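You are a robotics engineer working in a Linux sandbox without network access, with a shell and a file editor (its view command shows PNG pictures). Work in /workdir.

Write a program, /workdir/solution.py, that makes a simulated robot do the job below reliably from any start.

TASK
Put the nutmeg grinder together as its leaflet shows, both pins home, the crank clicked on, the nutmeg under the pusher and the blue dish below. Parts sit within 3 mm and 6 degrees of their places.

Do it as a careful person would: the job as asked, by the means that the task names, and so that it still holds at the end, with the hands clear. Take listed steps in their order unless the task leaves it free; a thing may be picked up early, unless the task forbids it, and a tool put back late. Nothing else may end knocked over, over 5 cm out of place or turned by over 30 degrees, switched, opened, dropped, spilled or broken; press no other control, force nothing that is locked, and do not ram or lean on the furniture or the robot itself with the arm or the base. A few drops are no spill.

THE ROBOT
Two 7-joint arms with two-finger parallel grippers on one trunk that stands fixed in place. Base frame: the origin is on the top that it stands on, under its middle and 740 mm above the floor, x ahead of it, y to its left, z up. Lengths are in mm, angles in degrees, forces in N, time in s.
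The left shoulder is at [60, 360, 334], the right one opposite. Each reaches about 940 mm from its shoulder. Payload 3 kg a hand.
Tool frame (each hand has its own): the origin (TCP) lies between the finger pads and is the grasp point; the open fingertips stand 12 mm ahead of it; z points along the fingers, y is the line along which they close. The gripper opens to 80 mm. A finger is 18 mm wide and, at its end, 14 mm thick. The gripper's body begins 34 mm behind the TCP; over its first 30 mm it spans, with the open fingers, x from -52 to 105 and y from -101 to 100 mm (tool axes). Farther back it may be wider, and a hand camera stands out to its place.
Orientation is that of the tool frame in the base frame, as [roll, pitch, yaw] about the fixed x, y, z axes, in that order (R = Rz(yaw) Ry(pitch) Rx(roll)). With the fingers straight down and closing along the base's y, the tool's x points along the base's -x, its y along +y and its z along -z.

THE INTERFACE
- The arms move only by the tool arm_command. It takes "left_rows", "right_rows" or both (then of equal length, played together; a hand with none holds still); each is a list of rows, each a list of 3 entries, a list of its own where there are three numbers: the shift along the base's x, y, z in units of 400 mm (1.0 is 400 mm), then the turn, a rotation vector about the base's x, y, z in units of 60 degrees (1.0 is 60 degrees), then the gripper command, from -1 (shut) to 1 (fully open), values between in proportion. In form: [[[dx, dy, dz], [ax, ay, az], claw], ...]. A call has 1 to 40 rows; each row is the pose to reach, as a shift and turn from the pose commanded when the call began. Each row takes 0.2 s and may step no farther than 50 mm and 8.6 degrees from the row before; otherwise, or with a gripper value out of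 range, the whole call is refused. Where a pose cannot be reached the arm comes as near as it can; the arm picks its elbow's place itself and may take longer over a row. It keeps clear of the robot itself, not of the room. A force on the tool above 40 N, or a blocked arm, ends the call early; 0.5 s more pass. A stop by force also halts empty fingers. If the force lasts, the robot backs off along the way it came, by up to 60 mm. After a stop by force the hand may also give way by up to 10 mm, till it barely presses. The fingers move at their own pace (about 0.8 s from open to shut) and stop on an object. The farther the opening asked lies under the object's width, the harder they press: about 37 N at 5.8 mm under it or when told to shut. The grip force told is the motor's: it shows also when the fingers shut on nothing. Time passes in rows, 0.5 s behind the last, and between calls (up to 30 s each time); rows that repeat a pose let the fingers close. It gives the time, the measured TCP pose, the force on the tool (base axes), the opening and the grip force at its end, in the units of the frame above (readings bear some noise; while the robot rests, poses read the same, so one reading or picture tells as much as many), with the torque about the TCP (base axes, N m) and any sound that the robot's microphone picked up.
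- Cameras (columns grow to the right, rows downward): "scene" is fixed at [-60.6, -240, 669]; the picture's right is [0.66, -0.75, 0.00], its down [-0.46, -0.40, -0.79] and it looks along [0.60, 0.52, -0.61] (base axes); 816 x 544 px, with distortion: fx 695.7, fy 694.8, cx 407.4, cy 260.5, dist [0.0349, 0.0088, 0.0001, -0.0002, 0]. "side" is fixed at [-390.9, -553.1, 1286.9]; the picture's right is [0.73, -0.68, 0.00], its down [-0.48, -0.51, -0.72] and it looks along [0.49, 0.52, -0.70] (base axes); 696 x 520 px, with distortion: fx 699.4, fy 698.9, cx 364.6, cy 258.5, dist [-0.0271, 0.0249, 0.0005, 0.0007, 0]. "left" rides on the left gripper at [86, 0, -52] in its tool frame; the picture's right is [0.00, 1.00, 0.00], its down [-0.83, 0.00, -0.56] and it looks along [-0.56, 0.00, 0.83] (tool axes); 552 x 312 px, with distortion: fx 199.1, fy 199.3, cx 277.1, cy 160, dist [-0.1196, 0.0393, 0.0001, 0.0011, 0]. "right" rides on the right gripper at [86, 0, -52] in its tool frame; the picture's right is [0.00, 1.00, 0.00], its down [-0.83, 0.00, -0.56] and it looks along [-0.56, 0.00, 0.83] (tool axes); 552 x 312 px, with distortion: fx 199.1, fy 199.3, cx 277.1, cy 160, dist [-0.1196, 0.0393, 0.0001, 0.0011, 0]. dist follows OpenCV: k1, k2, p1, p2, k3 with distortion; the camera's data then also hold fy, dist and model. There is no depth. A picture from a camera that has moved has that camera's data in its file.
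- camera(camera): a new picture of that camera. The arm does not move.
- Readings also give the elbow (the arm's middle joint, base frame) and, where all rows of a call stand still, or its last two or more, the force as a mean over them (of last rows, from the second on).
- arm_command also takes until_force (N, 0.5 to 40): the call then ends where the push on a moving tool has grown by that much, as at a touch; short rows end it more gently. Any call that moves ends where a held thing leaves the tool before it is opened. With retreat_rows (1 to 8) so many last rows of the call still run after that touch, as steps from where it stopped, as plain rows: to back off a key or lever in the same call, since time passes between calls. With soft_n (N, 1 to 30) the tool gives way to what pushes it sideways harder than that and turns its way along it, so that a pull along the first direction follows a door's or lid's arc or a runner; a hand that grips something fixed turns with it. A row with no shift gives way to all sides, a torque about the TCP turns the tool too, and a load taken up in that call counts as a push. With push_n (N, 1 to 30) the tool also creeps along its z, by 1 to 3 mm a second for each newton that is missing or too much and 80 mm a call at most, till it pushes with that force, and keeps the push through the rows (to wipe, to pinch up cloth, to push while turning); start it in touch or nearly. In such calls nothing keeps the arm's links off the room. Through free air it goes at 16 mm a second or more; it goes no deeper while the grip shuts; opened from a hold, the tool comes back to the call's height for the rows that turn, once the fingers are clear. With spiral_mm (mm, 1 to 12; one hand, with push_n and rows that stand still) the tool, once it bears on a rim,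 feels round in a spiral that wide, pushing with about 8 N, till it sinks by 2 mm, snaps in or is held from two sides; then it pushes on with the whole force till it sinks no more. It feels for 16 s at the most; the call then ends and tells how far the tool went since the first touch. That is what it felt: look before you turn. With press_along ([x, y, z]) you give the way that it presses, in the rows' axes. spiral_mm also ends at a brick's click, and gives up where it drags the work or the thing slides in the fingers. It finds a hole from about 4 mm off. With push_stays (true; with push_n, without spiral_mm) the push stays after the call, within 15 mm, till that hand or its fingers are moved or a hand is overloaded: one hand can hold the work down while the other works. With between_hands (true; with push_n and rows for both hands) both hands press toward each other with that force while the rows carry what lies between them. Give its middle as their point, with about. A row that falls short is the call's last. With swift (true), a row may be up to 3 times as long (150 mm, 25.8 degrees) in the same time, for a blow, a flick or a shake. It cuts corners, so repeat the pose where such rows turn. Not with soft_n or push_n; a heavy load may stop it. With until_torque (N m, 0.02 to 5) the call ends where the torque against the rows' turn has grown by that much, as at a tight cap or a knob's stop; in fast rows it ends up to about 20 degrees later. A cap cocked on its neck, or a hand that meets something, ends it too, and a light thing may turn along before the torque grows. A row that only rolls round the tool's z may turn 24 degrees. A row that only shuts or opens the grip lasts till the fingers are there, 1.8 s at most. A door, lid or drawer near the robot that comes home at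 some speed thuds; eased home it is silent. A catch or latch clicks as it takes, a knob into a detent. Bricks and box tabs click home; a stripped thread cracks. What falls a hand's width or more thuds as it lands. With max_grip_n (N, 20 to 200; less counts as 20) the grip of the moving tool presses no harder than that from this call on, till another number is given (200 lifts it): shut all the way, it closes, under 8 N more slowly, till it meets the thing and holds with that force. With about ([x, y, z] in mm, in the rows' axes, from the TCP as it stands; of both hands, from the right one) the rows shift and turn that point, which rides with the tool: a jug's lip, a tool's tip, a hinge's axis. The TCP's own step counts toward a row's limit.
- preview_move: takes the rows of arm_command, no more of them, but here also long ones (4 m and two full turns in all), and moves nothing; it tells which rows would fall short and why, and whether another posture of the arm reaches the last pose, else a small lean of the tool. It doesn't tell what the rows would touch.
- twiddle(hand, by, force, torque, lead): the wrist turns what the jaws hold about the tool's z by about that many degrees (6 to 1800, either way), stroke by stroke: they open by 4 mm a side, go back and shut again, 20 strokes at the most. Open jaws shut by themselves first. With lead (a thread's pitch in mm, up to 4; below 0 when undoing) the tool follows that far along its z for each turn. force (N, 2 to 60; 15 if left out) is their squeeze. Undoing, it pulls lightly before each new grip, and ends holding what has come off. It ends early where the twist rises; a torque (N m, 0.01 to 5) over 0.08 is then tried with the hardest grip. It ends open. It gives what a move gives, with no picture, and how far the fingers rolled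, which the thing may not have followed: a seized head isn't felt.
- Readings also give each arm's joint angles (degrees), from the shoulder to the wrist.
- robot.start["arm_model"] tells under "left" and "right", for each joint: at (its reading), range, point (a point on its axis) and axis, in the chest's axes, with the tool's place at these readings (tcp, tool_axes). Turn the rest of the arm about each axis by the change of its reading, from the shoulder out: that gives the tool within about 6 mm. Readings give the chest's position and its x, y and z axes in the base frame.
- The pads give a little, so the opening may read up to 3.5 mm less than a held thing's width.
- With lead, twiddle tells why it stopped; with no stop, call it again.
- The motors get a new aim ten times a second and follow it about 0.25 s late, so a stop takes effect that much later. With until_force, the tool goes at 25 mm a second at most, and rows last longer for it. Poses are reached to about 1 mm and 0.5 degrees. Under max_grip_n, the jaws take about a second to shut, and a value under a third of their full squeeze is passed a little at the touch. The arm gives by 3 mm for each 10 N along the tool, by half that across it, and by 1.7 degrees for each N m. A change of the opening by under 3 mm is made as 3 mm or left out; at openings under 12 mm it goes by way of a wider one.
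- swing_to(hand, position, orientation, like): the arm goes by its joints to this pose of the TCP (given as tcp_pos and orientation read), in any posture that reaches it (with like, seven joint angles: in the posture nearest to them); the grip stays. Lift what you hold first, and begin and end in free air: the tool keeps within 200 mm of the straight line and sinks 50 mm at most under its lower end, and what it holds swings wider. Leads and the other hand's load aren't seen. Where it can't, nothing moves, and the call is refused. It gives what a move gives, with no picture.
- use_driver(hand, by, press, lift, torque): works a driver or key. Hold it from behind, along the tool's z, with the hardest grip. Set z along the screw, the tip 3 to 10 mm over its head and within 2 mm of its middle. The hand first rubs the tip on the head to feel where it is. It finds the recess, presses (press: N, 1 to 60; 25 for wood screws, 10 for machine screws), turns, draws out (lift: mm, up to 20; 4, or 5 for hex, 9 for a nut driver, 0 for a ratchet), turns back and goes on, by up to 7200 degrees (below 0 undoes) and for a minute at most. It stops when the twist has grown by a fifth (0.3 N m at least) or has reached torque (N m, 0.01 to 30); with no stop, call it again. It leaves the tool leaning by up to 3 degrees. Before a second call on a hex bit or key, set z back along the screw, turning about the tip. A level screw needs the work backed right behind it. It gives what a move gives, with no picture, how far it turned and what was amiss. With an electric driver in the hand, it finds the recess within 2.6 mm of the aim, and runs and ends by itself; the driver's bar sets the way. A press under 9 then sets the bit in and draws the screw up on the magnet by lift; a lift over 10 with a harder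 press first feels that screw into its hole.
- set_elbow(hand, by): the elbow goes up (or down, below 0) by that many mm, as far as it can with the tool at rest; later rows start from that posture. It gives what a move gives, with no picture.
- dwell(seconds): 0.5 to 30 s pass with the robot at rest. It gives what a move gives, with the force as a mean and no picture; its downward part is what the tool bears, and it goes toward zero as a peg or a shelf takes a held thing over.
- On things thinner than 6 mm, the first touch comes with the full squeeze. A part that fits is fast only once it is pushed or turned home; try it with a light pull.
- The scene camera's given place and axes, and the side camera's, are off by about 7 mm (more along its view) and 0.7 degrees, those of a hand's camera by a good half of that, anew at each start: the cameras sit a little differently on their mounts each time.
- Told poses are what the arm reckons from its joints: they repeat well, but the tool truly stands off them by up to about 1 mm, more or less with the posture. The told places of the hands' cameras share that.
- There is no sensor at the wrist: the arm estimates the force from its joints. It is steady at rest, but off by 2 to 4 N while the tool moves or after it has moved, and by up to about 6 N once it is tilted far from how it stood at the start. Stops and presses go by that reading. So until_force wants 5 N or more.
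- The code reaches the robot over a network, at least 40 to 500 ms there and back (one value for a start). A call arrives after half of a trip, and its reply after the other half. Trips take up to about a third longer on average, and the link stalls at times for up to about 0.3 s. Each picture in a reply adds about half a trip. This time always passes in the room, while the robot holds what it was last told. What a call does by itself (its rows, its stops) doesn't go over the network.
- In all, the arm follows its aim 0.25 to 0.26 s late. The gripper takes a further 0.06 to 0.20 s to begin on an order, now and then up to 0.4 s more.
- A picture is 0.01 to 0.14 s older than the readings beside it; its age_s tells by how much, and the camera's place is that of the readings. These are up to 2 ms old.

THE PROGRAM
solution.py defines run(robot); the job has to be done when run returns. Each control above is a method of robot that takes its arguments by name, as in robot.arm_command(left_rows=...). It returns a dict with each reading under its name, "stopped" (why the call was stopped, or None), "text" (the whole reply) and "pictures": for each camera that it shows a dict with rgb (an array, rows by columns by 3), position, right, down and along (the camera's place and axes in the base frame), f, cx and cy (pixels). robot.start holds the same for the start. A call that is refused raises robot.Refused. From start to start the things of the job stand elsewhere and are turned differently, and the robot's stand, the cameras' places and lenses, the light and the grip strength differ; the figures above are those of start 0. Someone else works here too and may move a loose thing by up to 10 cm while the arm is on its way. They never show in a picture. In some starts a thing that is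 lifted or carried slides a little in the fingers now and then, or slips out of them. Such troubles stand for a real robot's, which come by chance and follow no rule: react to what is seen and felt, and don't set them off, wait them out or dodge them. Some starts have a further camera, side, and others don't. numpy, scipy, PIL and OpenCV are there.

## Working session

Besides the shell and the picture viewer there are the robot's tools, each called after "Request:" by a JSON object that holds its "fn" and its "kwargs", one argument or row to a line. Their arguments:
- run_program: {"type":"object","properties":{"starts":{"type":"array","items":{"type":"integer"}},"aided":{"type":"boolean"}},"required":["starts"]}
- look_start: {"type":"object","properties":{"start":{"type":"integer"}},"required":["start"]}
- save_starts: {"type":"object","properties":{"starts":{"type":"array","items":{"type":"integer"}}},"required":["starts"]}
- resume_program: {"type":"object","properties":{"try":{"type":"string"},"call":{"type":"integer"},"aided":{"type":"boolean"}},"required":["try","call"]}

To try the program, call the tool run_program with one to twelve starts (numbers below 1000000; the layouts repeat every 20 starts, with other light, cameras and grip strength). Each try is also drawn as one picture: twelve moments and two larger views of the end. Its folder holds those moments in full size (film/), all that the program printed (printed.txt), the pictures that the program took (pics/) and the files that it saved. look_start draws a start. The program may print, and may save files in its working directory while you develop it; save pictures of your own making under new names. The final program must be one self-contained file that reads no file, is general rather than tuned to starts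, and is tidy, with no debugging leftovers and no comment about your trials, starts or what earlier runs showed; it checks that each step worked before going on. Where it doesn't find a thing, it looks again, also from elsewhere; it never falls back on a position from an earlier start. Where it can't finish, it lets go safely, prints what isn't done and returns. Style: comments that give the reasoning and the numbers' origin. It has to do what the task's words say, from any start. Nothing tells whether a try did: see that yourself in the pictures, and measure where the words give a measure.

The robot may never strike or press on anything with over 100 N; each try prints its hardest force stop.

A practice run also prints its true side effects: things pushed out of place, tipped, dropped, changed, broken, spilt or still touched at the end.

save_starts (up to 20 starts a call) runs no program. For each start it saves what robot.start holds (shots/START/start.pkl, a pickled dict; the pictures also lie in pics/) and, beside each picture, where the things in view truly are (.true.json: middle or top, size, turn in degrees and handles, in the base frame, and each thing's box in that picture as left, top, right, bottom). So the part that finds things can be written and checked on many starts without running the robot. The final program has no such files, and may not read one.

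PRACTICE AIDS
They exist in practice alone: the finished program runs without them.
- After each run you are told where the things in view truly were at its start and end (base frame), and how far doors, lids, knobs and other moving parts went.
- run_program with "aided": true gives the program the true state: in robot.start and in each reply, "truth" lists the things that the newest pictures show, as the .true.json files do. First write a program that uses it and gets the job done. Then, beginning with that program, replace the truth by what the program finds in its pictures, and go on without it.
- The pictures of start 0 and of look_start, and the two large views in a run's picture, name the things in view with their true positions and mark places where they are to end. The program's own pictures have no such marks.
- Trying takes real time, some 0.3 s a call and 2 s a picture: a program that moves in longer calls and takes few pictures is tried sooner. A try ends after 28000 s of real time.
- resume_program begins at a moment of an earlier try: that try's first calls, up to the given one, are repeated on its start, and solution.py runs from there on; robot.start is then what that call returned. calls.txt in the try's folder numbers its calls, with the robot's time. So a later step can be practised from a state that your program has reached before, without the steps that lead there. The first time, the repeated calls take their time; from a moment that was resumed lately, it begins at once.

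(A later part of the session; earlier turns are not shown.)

```bash
cd /workdir; ls; wc -l src/*.py dev/*.py; cat dev/build.py dev/dbg.py dev/aid.py
```

```text
dev
pics
runs
shots
solution.py
src
start0
    97 src/a_geom.py
   142 src/b_parts.py
    78 src/c_kin.py
    71 src/d_space.py
   202 src/e_vision.py
   183 src/f_find.py
   211 src/g_arm.py
   296 src/h_plan.py
   365 src/i_job.py
    21 dev/aid.py
     7 dev/build.py
  1627 dev/core.py
    16 dev/dbg.py
    55 dev/dimfit.py
    16 dev/exp1.py
    11 dev/exp2.py
    29 dev/exp3.py
    15 dev/exp4.py
    29 dev/exp5.py
    59 dev/expjob.py
   106 dev/geom.py
    22 dev/lg.py
    39 dev/lib0.py
    15 dev/mkstate.py
    49 dev/models0.py
    12 dev/rect.py
    12 dev/sheet.py
     9 dev/show.py
    15 dev/show2.py
     5 dev/state.py
    11 dev/sv.py
     7 dev/t1.py
    15 dev/t10.py
    12 dev/t11.py
    25 dev/t12.py
    22 dev/t13.py
     9 dev/t2.py
    11 dev/t3.py
    12 dev/t4.py
    16 dev/t5.py
    22 dev/t6.py
    22 dev/t7.py
     6 dev/t8.py
    23 dev/t9.py
  4027 total
import sys,glob,os,re
os.chdir('/workdir')
s=''.join(open(p).read() for p in sorted(glob.glob('src/*.py')))
clean=re.sub(r'(?m)^ *dbg\w*\(.*\n','',s).replace('    finally:\n','') if True else s
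open('dev/core.py','w').write(clean)
if os.environ.get('FINAL'):open('solution.py','w').write(clean)
else:open('solution.py','w').write(s+''.join('\n\n'+open(e).read() for e in ['dev/aid.py','dev/dbg.py']+sys.argv[1:]))
import pickle,time as _time
LOG=[];TRUTH={};LAST=['']
def dbg(*a):
    print(*a,flush=True)
    if not str(a[0]).startswith(' '):LAST[0]=' '.join(map(str,a[:2]))
def dbg_call(j,control,args):
    r=j.reply;j.calls=getattr(j,'calls',0)+1
    if r['stopped'] and 'until_force' not in args:print('   stop:',control,r['stopped'])
    for l in r['text'].split('\n'):
        if 'heard' in l or 'short' in l:print('   #',j.calls,l[:200])
def dbg_look(a,r):
    p=r['pictures'][a.hand];LOG.append((f"{getattr(a.job,'calls',0)} {LAST[0]}",{k:p[k] for k in('position','right','down','along','f','fy','cx','cy','dist','rgb')},a.T,a.width,dict(a.job.places),a.load,a.grip,a.mount.fix.copy()));print(f'  [look {len(LOG)-1} call {a.job.calls} t {r["time"]:.0f}]')
def dbg_truth(j):
    print('found',{n:(T[:2,3].round().tolist(),round(yaw_of(T))) for n,T in j.places.items()})
def dbg_end(j):
    pickle.dump(LOG,open('log.pkl','wb'));print('cpu',round(_time.process_time()))
def truth_places(things):
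    out={};pins=[]
    for t in things:
        c=np.array(t['centre']);n=t['name'];y=t['yaw']
        if 'pin' in n:pins.append(TR(*c)@RZ(y)@RX(-90)@TR(0,0,-13.5))
        elif 'grating' in n:out['drum']=TR(*c)@RZ(y-20)@RY(90)@TR(0,0,-44)
        elif 'crank' in n:out['crank']=TR(*c)@RZ(y+180)@RX(90)@TR(-28,0,2)
        elif 'leaflet' in n:out['leaflet']=TR(c[0],c[1],0)@RZ(y)@TR(0,-96.5,0)
        else:
            for k in('base','column','housing','chute','pusher','dish','nutmeg','rest'):
                if k in n:out[k]=TR(c[0],c[1],0)@RZ(y)
    for k,T in zip(('pin1','pin2'),sorted(pins,key=lambda T:T[0,3])):out[k]=T
    return out
def fmt(T):
    return f"{np.round(T[:3,3],1).tolist()} {np.round(Rotation.from_matrix(T[:3,:3]).as_euler('xyz',degrees=True),1).tolist()}"
def overlay(v,things,z=2):
    im=cv2.resize(v.rgb[:,:,::-1],None,fx=z,fy=z,interpolation=cv2.INTER_CUBIC)
    for i,(sh,T) in enumerate(things):
        P,uv,n=v.outline(sh,T,[t for j,t in enumerate(things) if j!=i])
        for u in (uv+.5)*z-.5:cv2.circle(im,(int(round(u[0])),int(round(u[1]))),1 if z>1 else 0,(0,255,0),-1)
    return im
```

```bash
cd /workdir; cat src/i_job.py
```

```text
# ---------------------------------------------------------------------------
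# The job
# ---------------------------------------------------------------------------

# The table lies in front of the left arm. From 350 mm up, these six camera places (x, y, the hand's
# heading) show all of it twice or more; the differing headings bring out how the camera sits on its hand.
SURVEY = ((250, 170, -20), (440, 150, -90), (620, 170, -170), (620, 350, -180), (440, 350, -110), (260, 360, 0))
TABLE = ((100, -30), (800, 700))
PARKING = {"left": TR(520, 390, 480) @ lean(90, 0), "right": TR(460, -260, 320) @ DOWN}
NEAR = 2.0      # mm before a hole's mouth at which a part is lined up
# Where the mouth is tried if a part lands on its rim; the fits leave about half a mm a side.
PECKS = [(0, 0)] + [(r * np.cos(a), r * np.sin(a)) for r, first in ((0.9, 0), (1.7, 0.5))
                    for a in first + np.pi / 3 * np.array([0, 3, 1, 4, 2, 5])]


class Job:
    def __init__(self, robot):
        self.robot, self.reply = robot, robot.start
        self.places = {}            # the pose of each thing, as last seen
        self.built = ["base"]       # the parts that are on the grinder
        self.arms = self.left, self.right = [Arm(self, hand, PARKING[hand]) for hand in ("left", "right")]
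        self.left.other, self.right.other = self.right, self.left

    def call(self, control, **arguments):
        self.reply = getattr(self.robot, control)(**arguments)
        dbg_call(self, control, arguments)
        return self.reply

    # Looking ---------------------------------------------------------------

    def survey(self, aside=0):
        """Pictures of the whole table; `aside` gives other places to look from."""
        self.right.park()
        views = []
        for x, y, heading in SURVEY:
            for height in (350, 400, 450):
                T = lean(heading + 20 * aside, 34)
                T[:3, 3] = np.array([x + 40 * aside, y - 30 * abs(aside), height]) - (T @ CAMERA)[:3, 3]
                if self.left.can_be_at(T):
                    self.left.travel(T, 80)
                    views.append(self.left.look())
                    break
        return views

    def look_at(self, arm, point, heading, slope, reach):
        T = plan_view(arm, self.places, point, heading, slope, reach)
        if T is None:
            return []
        arm.travel(T)
        return [arm.look()]

    def calibrate(self, views, reaches):
        """Fits all known things and the cameras' mounts to each other."""
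        bodies = {name: resting(name, T, 3, 3) for name, T in self.places.items() if name != "leaflet"}
        for mount in {view.mount for view in views}:
            mount.forget()
        fit(list(bodies.values()), views, reaches, learn=True)
        self.places.update({name: body.T for name, body in bodies.items()})
        dbg("cal", [a.mount.fix.round(2) for a in self.arms], {n: round(float(b.score), 2) for n, b in bodies.items()})

    def find_everything(self):
        # The left hand may start over the leaflet, so it first draws back toward the table's front.
        self.right.park()
        self.left.move(shifted(self.left.T, [0, -60, max(0, 310 - self.left.T[2, 3])]))
        views = []
        for aside in (0, 1, -1):
            views += self.survey(aside)
            # Things of a clear colour are found though the camera is unsure; they tell how it sits.
            for names, slack in ((("base", "dish", "chute"), 3.5), (LYING, 1.5)):
                slices = Slices(views, *TABLE, slack)
                for name in names:
                    T = self.places[name] if name in self.places else find(name, slices, self.places, aside != 0)
                    if T is not None:
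                        self.places[name] = T
                if self.places:
                    self.calibrate(views, (6, 3))
            missing = [name for name in LYING if name not in self.places]
            if not missing:
                break
        else:
            raise Trouble("not found: " + ", ".join(missing))
        # Close, slanting pictures tell a camera's shift from its turn; the right camera is measured here too.
        base = self.places["base"][:3, 3] + UP * 20
        for heading in (60, 170):
            views += self.look_at(self.left, base, heading, 55, 170)
        self.calibrate(views, (3,))
        self.left.park()
        for point, heading, slope, reach in ((base - [0, 90, 0], 0, 90, 300), (base, 40, 55, 190), (base, 130, 60, 190)):
            views += self.look_at(self.right, point, heading, slope, reach)
            self.calibrate(views, (12, 6, 3) if reach == 300 else (6, 3))

    def see_grinder(self, views, reach=4):
        """Corrects the place of the grinder as a whole; tells whether it was seen there."""
        base = self.places["base"]
        body = Body([(name, inv(base) @ self.places[name]) for name in self.built], base, (2, 2, 0, 0, 0, 1.5))
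        fit([body], views, (reach, 2), others(self.places, *self.built))
        dbg("  grinder", body.move.round(1), round(body.score, 2), body.points)
        if body.score > 0.3:
            for name in self.built:
                self.places[name] = body.T @ inv(base) @ self.places[name]
        return body.score > 0.3 or body.points < 40

    def see_part(self, name, views, mm, degrees, along=0.0, carries=True):
        """Corrects the pose of a part on the grinder, where the joints' play lets it lean, and of those that
        it carries. `along` is how far it may be from its seat on the way in. Tells how well it was seen."""
        T, way = self.places[name], self.way_in(name)
        middle = pose(apply(T, SHAPES[name].tri.mean((0, 1))), self.places["base"][:3, :3])
        sigma = np.maximum([mm, mm, 0.4], np.abs(way @ middle[:3, :3]) * along)
        body = Body([(name, EYE4)], T, (*sigma, degrees, degrees, degrees), axes=inv(T) @ middle)
        fit([body], views, (2 * max(mm, along) + 1, 2), others(self.places, name))
        dbg("  part", name, body.move.round(1), round(body.score, 2), body.points)
        if body.score > 0.28:
            moved = [name]
            for other in self.built[1:]:
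                if carries and SEATS[other].taker in moved:
                    moved.append(other)
            for other in moved:
                self.places[other] = body.T @ inv(T) @ self.places[other]
        return body.score if body.points > 20 else None

    def way_in(self, name):
        return self.places[SEATS[name].taker][:3, :3] @ SEATS[name].way

    def see_load(self, arm, view):
        """Corrects how the part lies in the fingers. It can have slid along the pads or swung between them."""
        arm.check_load()
        best = None
        for swing in (0, 10, -10, 20, -20, 32, -32):
            body = Body([(arm.load, EYE4)], RY(swing) @ arm.grip, (2, 0.3, 2, 1, 3, 1), inv(RY(swing) @ arm.grip), held=True)
            fit([body], [view], (12, 4) if best else (4, 2), others(self.places, arm.load))
            if not best or body.score > best.score + 0.03:
                best = body
            if best.score > 0.42:
                break
        dbg("  load", arm.load, untwist(best.T @ inv(arm.grip)).round(1), round(best.score, 2), best.points, swing, arm.width)
        if best.score > 0.25:
            arm.grip = best.T
        self.places[arm.load] = arm.T @ arm.grip

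    # Handling --------------------------------------------------------------

    def take(self, plan):
        name, arm = plan.name, plan.arm
        dbg("take", name, arm.hand, round(plan.margin, 1), plan.goal.short, fmt(plan.lying @ plan.grasp), "->", fmt(plan.goal.pose @ plan.grasp))
        arm.other.park()
        arm.travel(plan.lying @ plan.grasp @ TR(0, 0, -BACK), min(plan.width + GAPE, 80))
        view = arm.look()
        body = resting(name, plan.lying, 3, 4)
        fit([body], [view], (14, 5, 2), others(self.places, name))
        dbg("  before", body.move.round(1), round(body.score, 2), body.points)
        if body.score < 0.3 or gap(body.T, plan.lying)[0] > 6:
            raise Trouble(f"the {name} is not where it was")
        self.places[name] = body.T
        T = body.T @ plan.grasp
        arm.settle(T @ TR(0, 0, -BACK))
        if arm.push(T[:3, 2], BACK - 3, 12, 4):
            arm.move(T @ TR(0, 0, -BACK), 10)
            raise Trouble(f"the fingers met something on their way to the {name}")
        arm.settle(T)
        arm.fingers(0)
        dbg("  grip", arm.width, arm.force().round(1))
        if not -5 < arm.width - plan.width < 3:
            arm.fingers(min(plan.width + GAPE, 80))
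            arm.move(T @ TR(0, 0, -BACK), 10)
            raise Trouble(f"the fingers did not get the {name}")
        arm.load, arm.grip, arm.held_width = name, inv(plan.grasp), arm.width
        arm.move(shifted(arm.T, UP * LIFT), 5)
        self.see_load(arm, arm.look())

    def let_go(self, arm):
        self.places[arm.load] = arm.T @ arm.grip
        arm.load = None
        arm.fingers(arm.held_width + SLACKEN)
        arm.move(arm.T @ TR(0, 0, -BACK), 8)

    def set_down(self, arm, T):
        """Puts the part in the hand on the table at T."""
        name = arm.load
        arm.travel(shifted(T @ inv(arm.grip), UP * 17))
        self.see_load(arm, arm.look())
        arm.move(shifted(T @ inv(arm.grip), UP * 4), 5)
        arm.settle(shifted(T @ inv(arm.grip), UP * 4))
        # The base weighs 16 N, and the table should have taken most of that before the fingers open.
        arm.push(-UP, 14 if name == "base" else 7, 14 if name == "base" else 6, 1)
        dbg("  down", fmt(arm.T @ arm.grip), arm.force().round(1))
        self.let_go(arm)
        body = resting(name, T, 3, 4)
        fit([body], [arm.look()], (6, 2), others(self.places, name))
        dbg("  stands", body.move.round(1), round(body.score, 2))
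        if body.score < 0.3:
            raise Trouble(f"the {name} is not where it was set down")
        self.places[name] = body.T

    def shift(self, plan):
        self.take(plan)
        self.set_down(plan.arm, plan.goal.pose)

    def line_up(self, plan, before):
        """Holds the part `before` mm short of where it is to be let go, by a picture that shows both it and
        what takes it, so that the errors of arm and camera drop out. Gives the tool's pose at that goal."""
        name, arm, taker = plan.name, plan.arm, SEATS[plan.name].taker
        for _ in range(3):
            view = arm.look()
            self.see_load(arm, view)
            if not self.see_grinder([view]):
                raise Trouble("the grinder is not where it was")
            if taker != "base":
                self.see_part(taker, [view], 0.8, 0.7)
            way = self.way_in(name)
            T = shifted(self.places[taker] @ plan.goal.seat @ inv(arm.grip), -way * plan.goal.short)
            off = gap(arm.T @ arm.grip, shifted(T, -way * before) @ arm.grip)
            if not arm.can_be_at(T, load=False):
                raise Trouble(f"the {name} has slid too far in the fingers")
            arm.settle(shifted(T, -way * before))
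            if off[0] < 2 and off[1] < 1.5:
                break
        return T

    def insert(self, plan):
        """Brings the part in the hand into its seat, as far as the plan says."""
        name, arm, goal = plan.name, plan.arm, plan.goal
        arm.travel(shifted(goal.pose @ inv(arm.grip), entry(goal)))
        self.line_up(plan, goal.length + 8)
        if name == "crank":
            self.back_up(plan)
        T = self.line_up(plan, goal.length + NEAR + 1)
        way = self.way_in(name)
        sides = unit(np.cross(way, [0.3, 0.3, 1] if abs(way[2]) < 0.5 else self.places["base"][:3, 1]))
        sides = np.array([sides, np.cross(way, sides)])

        def left_to_go():
            return (T[:3, 3] - arm.T[:3, 3]) @ way

        # Parts that stand in their seats are pressed on it. Where one only has to be far enough in, a
        # push must stay under the 9 N that tip the grinder.
        beyond = 0 if goal.short or name == "crank" else 3
        start = goal.length + NEAR
        for k, peck in enumerate(PECKS):
            arm.settle(shifted(T, peck @ sides - way * start))
            touched = arm.push(way, start + beyond, 8 if way[2] < -0.5 else 6)
            dbg("  peck", k, touched, round(left_to_go(), 1), (sides @ (arm.T[:3, 3] - T[:3, 3])).round(1), arm.force().round(1))
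            if left_to_go() < (4.5 if name == "crank" else 2.5):
                return
            start = min(left_to_go() + 3, goal.length + NEAR)
            arm.rows([shifted(arm.T, -way * (start - left_to_go()))] * 2)
            if k % 4 == 0 and start > goal.length - 3:
                T = self.line_up(plan, start)
        arm.move(shifted(T, -way * (goal.length + 12)), 4)
        raise Trouble(f"the {name} does not go in")

    def push_home(self, name, short):
        """Pushes a pin or the drum the last of its way with the fingertips."""
        margin, T, opening, arm = max(((*plan_push(arm, name, self.places, short, arm.other.parked), arm)
                                       for arm in self.arms), key=lambda plan: plan[0] + 6 * (plan[3] is self.left))
        if margin <= 0:
            raise Trouble(f"no hand has room to push the {name} home")
        way = self.way_in(name)
        arm.other.park()
        arm.travel(shifted(T, -way * (short + 25)), opening)
        arm.move(shifted(T, -way * (short + 6)), 5)
        arm.settle(shifted(T, -way * (short + 6)))
        # The tower gives way by up to 6 mm before it pushes back, so the push goes on past the seat, in
        # steps with the force read at rest.
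        free = None
        for _ in range(int(short + 15)):
            self.call("arm_command", **arm.step(way))
            free = arm.force() @ way if free is None else free
            dbg("  push", round((arm.T[:3, 3] - T[:3, 3]) @ way, 1), round(free - arm.force() @ way, 1))
            if free - arm.force() @ way > 6:
                break
        self.call("arm_command", **arm.step(-way * 4))
        arm.move(shifted(T, -way * (short + 25)), 4)
        self.places[name] = self.places[SEATS[name].taker] @ SEATS[name].pose
        return arm

    def back_up(self, plan):
        """Sets the other hand's fingertips 2 mm before the drum's rim, since the crank would push it out."""
        helper, way = plan.arm.other, self.way_in("drum")
        margin, T, opening = plan_backstop(plan, self.places)
        if margin <= 0:
            raise Trouble("no hand has room to hold the drum in")
        helper.travel(shifted(T, -way * 25), opening)
        helper.move(shifted(T, -way * 2), 4)
        helper.settle(shifted(T, -way * 2))

    def click(self, arm):
        """Both hands close in till the crank snaps on, which takes 14 to 18 N."""
        helper, way = arm.other, self.way_in("crank")
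        free, clicked, pressed = arm.force() @ way, False, 0
        for _ in range(16):
            reply = self.call("arm_command", **arm.step(way), **helper.step(-way))
            clicked, pressed = "snap" in reply["text"] or "click" in reply["text"], free - arm.force() @ way
            dbg("  click", clicked, round(pressed, 1), round(helper.force() @ way, 1), fmt(inv(self.places["housing"]) @ arm.T @ arm.grip))
            if clicked or pressed > 27 or reply["stopped"]:
                break
        # The arms give by up to 3 mm for 10 N; that is taken back before anything lets go.
        ease = 0.2 * max(pressed, 0) + 0.5
        self.call("arm_command", **arm.step(-way * ease), **helper.step(way * ease))
        helper.move(shifted(helper.T, way * 25), 4)
        return clicked

    def misfit(self, name):
        """How far a part is from its seat: in mm, and in degrees other than about a round part's axis."""
        seat = self.places[SEATS[name].taker] @ (HANGING if name == "crank" else SEATS[name].pose)
        T = self.places[name]
        slant = np.degrees(np.arccos(np.clip(seat[:3, 2] @ T[:3, 2], -1, 1)))
        return gap(seat, T)[0], slant if name in ("drum", "crank", "dish", "nutmeg") else gap(seat, T)[1]

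    def do_step(self, name):
        plan = plan_step(self.arms, name, self.places)
        if plan is None:
            raise Trouble(f"no hand can bring the {name} to its seat")
        arm, seat = plan.arm, SEATS[name]
        self.take(plan)
        self.insert(plan)
        if name == "crank" and not self.click(arm):
            raise Trouble("the crank did not click")
        self.let_go(arm)
        self.built.append(name)
        self.places[name] = self.places[seat.taker] @ (HANGING if name == "crank" else seat.pose)
        if kind(name) in ("pin", "drum"):
            self.places[name] = shifted(self.places[name], -self.way_in(name) * plan.goal.short)
            self.see_tower([arm.look()], name, 3)
            arm = self.push_home(name, plan.goal.short + 2)
        self.see_tower([arm.look()], name, 2)
        dbg("done", name, np.round(self.misfit(name), 1), self.reply["time"])

    def see_tower(self, views, name, along):
        self.see_grinder(views)
        for part in ("column", "housing"):
            if part in self.built and part != name:
                self.see_part(part, views, 1.5, 1.2)
        return self.see_part(name, views, 1.2, 1.5, along)

    def make_room(self):
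        """Turns the base to face the hands, and moves parts that could not be reached when their turn comes."""
        plan = plan_base(self.arms, self.places)
        if plan:
            self.shift(plan)
        for name in SEATS:
            if lack(self.arms, [name], self.places) >= UNDOABLE:
                plan = plan_help(self.arms, name, self.places, list(SEATS))
                if plan:
                    self.shift(plan)

    def work(self):
        self.find_everything()
        dbg_truth(self)
        self.make_room()
        for name in SEATS:
            self.do_step(name)
        for arm in self.arms:
            arm.park()


def run(robot):
    job = Job(robot)
    try:
        job.work()
    except Trouble as trouble:
        print("Not finished:", trouble)
    finally:
        dbg_end(job)
```

```bash
cd /workdir; cat src/g_arm.py
```

```text
# ---------------------------------------------------------------------------
# Moving an arm
# ---------------------------------------------------------------------------


class Trouble(Exception):
    """A step did not work; the text says what was seen or felt."""


JOINT_ROOM = 2.0        # degrees that every planned pose keeps from the joints' ends


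class Arm:
    def __init__(self, job, hand, parking):
        self.job, self.robot, self.hand = job, job.robot, hand
        self.chain = Chain(self.robot.start, hand)
        self.mount = Mount(4.0, 0.5)        # the hand cameras' errors as the robot's description gives them
        self.opening = 80.0                 # what the fingers were last told
        self.load, self.grip = None, None   # the part in the hand, and its pose in the tool frame
        self.held_width = 0.0
        self.parking, self.parked = parking, self.chain.solve(parking)[0][0]
        self.other = None

    def read(self, what):
        return np.array(self.job.reply[self.hand + "_" + what], float)

    @property
    def T(self):
        return pose(self.read("tcp_pos"), Rotation.from_euler("xyz", self.read("orientation"), degrees=True).as_matrix())

    @property
    def width(self):
        return float(self.read("width"))

    def force(self):
        key = "mean force" if self.hand + "_mean force" in self.job.reply else "ft_force"
        return self.read(key)

    def rows(self, poses, opening=None, **options):
        """Runs through poses in one call. They count from the pose as it reads, so a steady sag drops out."""
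        self.opening = self.opening if opening is None else float(np.clip(opening, 0, 80))
        now, rows = self.T, []
        for T in poses:
            spin = untwist(T @ inv(now))[3:]
            rows.append([((T[:3, 3] - now[:3, 3]) / 400).tolist(), (spin / 60).tolist(), self.opening / 40 - 1])
        return self.job.call("arm_command", **{self.hand + "_rows": rows}, **options)

    def step(self, shift):
        """Rows for a small shift. Under load they must count from the pose as commanded, not as it reads."""
        return {self.hand + "_rows": [[(np.asarray(shift) / 400).tolist(), [0, 0, 0], self.opening / 40 - 1]] * 3}

    def check_load(self):
        if self.load and self.width < self.held_width - 6:
            name, self.load = self.load, None
            raise Trouble(f"the {name} slipped out of the fingers")

    def load_balls(self):
        return load_balls(self.load, self.grip) if self.load else None

    def follow(self, poses, opening=None):
        """Runs through poses in free air, and makes sure that it got there."""
        while poses:
            now = self.T
            # A call's turn is one rotation vector, which has to stay well under half a turn.
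            n = next((k for k, T in enumerate(poses[:38]) if k and gap(now, T)[1] > 150), min(len(poses), 38))
            piece, poses = poses[:n], poses[n:]
            reply = self.rows(line(now, piece[0], 45, 8) + piece[1:], opening)
            self.check_load()
            if reply["stopped"] or gap(self.T, piece[-1])[0] > 8:
                raise Trouble(f"the {self.hand} arm did not get where it was sent ({reply['stopped']})")
            self.tidy_elbow()

    def move(self, T, step=20.0, opening=None):
        self.follow(line(self.T, T, step), opening)

    def settle(self, T):
        """Takes out what a move left of its error."""
        for _ in range(2):
            mm, degrees = gap(self.T, T)
            if mm > 0.25 or degrees > 0.15:
                self.rows(line(self.T, T, 5) + [T])

    def fingers(self, opening, **options):
        self.rows([self.T] * 2, opening, **options)
        for _ in range(4):
            before = self.width
            self.rows([self.T])
            if abs(self.width - before) < 0.3:
                break

    def push(self, way, length, force, step=1.5):
        """Goes up to `length` along `way` till the push has grown by `force`; tells whether it touched."""
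        now = self.T
        reply = self.rows(line(now, shifted(now, way * length), max(step, length / 38)), until_force=force)
        self.check_load()
        return bool(reply["stopped"])

    def tidy_elbow(self):
        """The arm lets its elbow drift aside; the plans, and the room to the wall, count on it on top."""
        q, room = self.chain.solve(self.T)
        if room[0] > 0 and np.linalg.norm(self.chain.frames(q[0])[0][:3, 3] - self.read("elbow")) > 60:
            self.job.call("set_elbow", hand=self.hand, by=100)

    def look(self):
        reply = self.job.call("camera", camera=self.hand)
        dbg_look(self, reply)
        return View(reply["pictures"][self.hand], self.mount, self.T, self.width)

    def links(self, q):
        elbow, fore, wrist, _ = self.chain.frames(q)
        return np.concatenate([placed(elbow, ELBOW), placed(fore, FOREARM), placed(wrist, WRIST_LINK)], -2)

    def pedestals(self):
        """Both arms' fixed feet and the camera mast between them, as they measure in the pictures."""
        feet = [(pose(arm.chain.shoulder * [1, 1, 0] + [0, 0, z]), np.array([r, r, h]), True)
                for arm in (self, self.other) for r, z, h in ((85, 30, 30), (70, 170, 170))]
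        between = (self.chain.shoulder + self.other.chain.shoulder) / 2
        return feet + [(pose(between), np.array([60, 60, 600]), True)]

    def as_solids(self, q=None):
        """This arm as something that the other may hit."""
        q = self.read("joint angles") if q is None else q
        tool = self.chain.frames(q)[3]
        balls = [(pose(b[:3]), np.full(3, b[3]), True) for b in self.links(q)]
        return balls + [(tool @ TR(0, 0, -80), np.array([32, 104, 46]), False),
                        (tool @ TR(70, 0, -65), np.array([38, 22, 32]), False),
                        (tool @ TR(0, 0, -11), np.array([11, 60, 23]), False),
                        (tool @ TR(0, 0, -140), np.array([75, 75, 30]), True)]

    def clearance(self, q, width, solids, extra=None, far=40.0, fingers=1.0):
        """Air (mm, beyond the margins) between the arm in each posture and the solids. That at the fingers
        counts `fingers` times."""
        tool = self.chain.frames(q)[3]
        hand = HAND if extra is None else np.vstack([HAND, extra])
        return np.minimum.reduce([distance(placed(tool, hand), solids + self.pedestals(), far),
                                  fingers * distance(placed(tool, finger_balls(width)), solids, far / fingers),
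                                  distance(self.links(q), solids, far)])

    def can_be_at(self, T, load=True):
        """Whether the arm reaches a pose, and touches nothing there (with its load, if that counts)."""
        q, room = self.chain.solve(T)
        solids = solids_of(self.job.places, but=[self.load]) + self.other.as_solids()
        return room[0] > 0 and self.clearance(q, self.width, solids, self.load_balls() if load else None)[0] > -3

    def travel(self, T, opening=None):
        """Goes to a pose by a way that keeps clear of all that is known, straight in the joints if it can."""
        solids = solids_of(self.job.places, but=[self.load]) + self.other.as_solids()
        width = self.width if self.load or opening is None else max(self.width, opening)
        load = self.load_balls()
        (first, last), room = self.chain.solve([self.T, T])
        if room[1] < 0:
            raise Trouble(f"the {self.hand} arm cannot reach its next pose")
        if room[0] < -10:
            first = self.read("joint angles")
        ends = self.clearance(np.array([first, last]), width, solids, load)
        if ends[1] < -3:
            raise Trouble(f"something is in the way of the {self.hand} arm")

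        def stretch(a, b):
            n = int(np.abs(b - a).max() / 2.5) + 2
            return np.linspace(a, b, n)

        def is_clear(way):
            # 15 mm of air on the way; near its ends no more than they have themselves.
            q = np.vstack([stretch(a, b) for a, b in zip(way, way[1:])])
            P = self.chain.frames(q)[3][:, :3, 3]
            wanted = np.minimum.reduce([np.full(len(q), 15.0),
                                        ends[0] - 1 + 0.15 * np.linalg.norm(P - P[0], axis=1),
                                        ends[1] - 1 + 0.15 * np.linalg.norm(P - P[-1], axis=1)])
            return all((self.clearance(q[k::4], width, solids, load, 16) >= wanted[k::4]).all()
                       for k in (2, 0, 1, 3) if len(q) > k)

        for way in self.ways(first, last):
            if is_clear(way):
                poses = self.chain.frames(np.vstack([stretch(a, b)[1:] for a, b in zip(way, way[1:])]))[3]
                return self.follow(thinned(self.T, list(poses[:-1]) + [T], 25 if self.load else 40), opening)
        raise Trouble(f"the {self.hand} arm finds no clear way")

    def park(self):
        if gap(self.T, self.parking)[0] > 20:
            self.travel(self.parking)

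    def ways(self, first, last):
        """Ways in the joints: the straight one, then over the top, then by random postures; short ones first."""
        yield [first, last]

        def raised(q, by):
            # Leaning the upper arm back and opening the elbow lifts the hand and hardly tilts it.
            q = q + by * np.array([0, -1.0, 0, 0, 0, 1.0, 0])
            return np.clip(q, self.chain.limits[:, 0] + JOINT_ROOM, self.chain.limits[:, 1] - JOINT_ROOM)

        for by in (6, 12, 20, 30):
            yield [first, raised((first + last) / 2, by), last]
            yield [first, raised(first, by), raised(last, by), last]
        dice = np.random.default_rng(0)
        for k in range(240):
            spread = np.array([1, 1, 0, 1, 1, 1, 2]) * (5 + k / 8)
            vias = [first + (last - first) * t + dice.normal(size=7) * spread for t in np.sort(dice.random(1 + k % 2))]
            yield [first] + [raised(q, 12) for q in vias] + [last]


def thinned(start, poses, step):
    """As few of the poses as keep each row within `step` mm and 7 degrees."""
    kept = [start]
    for before, T in zip([start] + poses, poses):
        mm, degrees = gap(kept[-1], T)
        if (mm > step or degrees > 7) and before is not kept[-1]:
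            kept += line(kept[-1], before, step, 7)
    return kept[1:] + line(kept[-1], poses[-1], step, 7)
```

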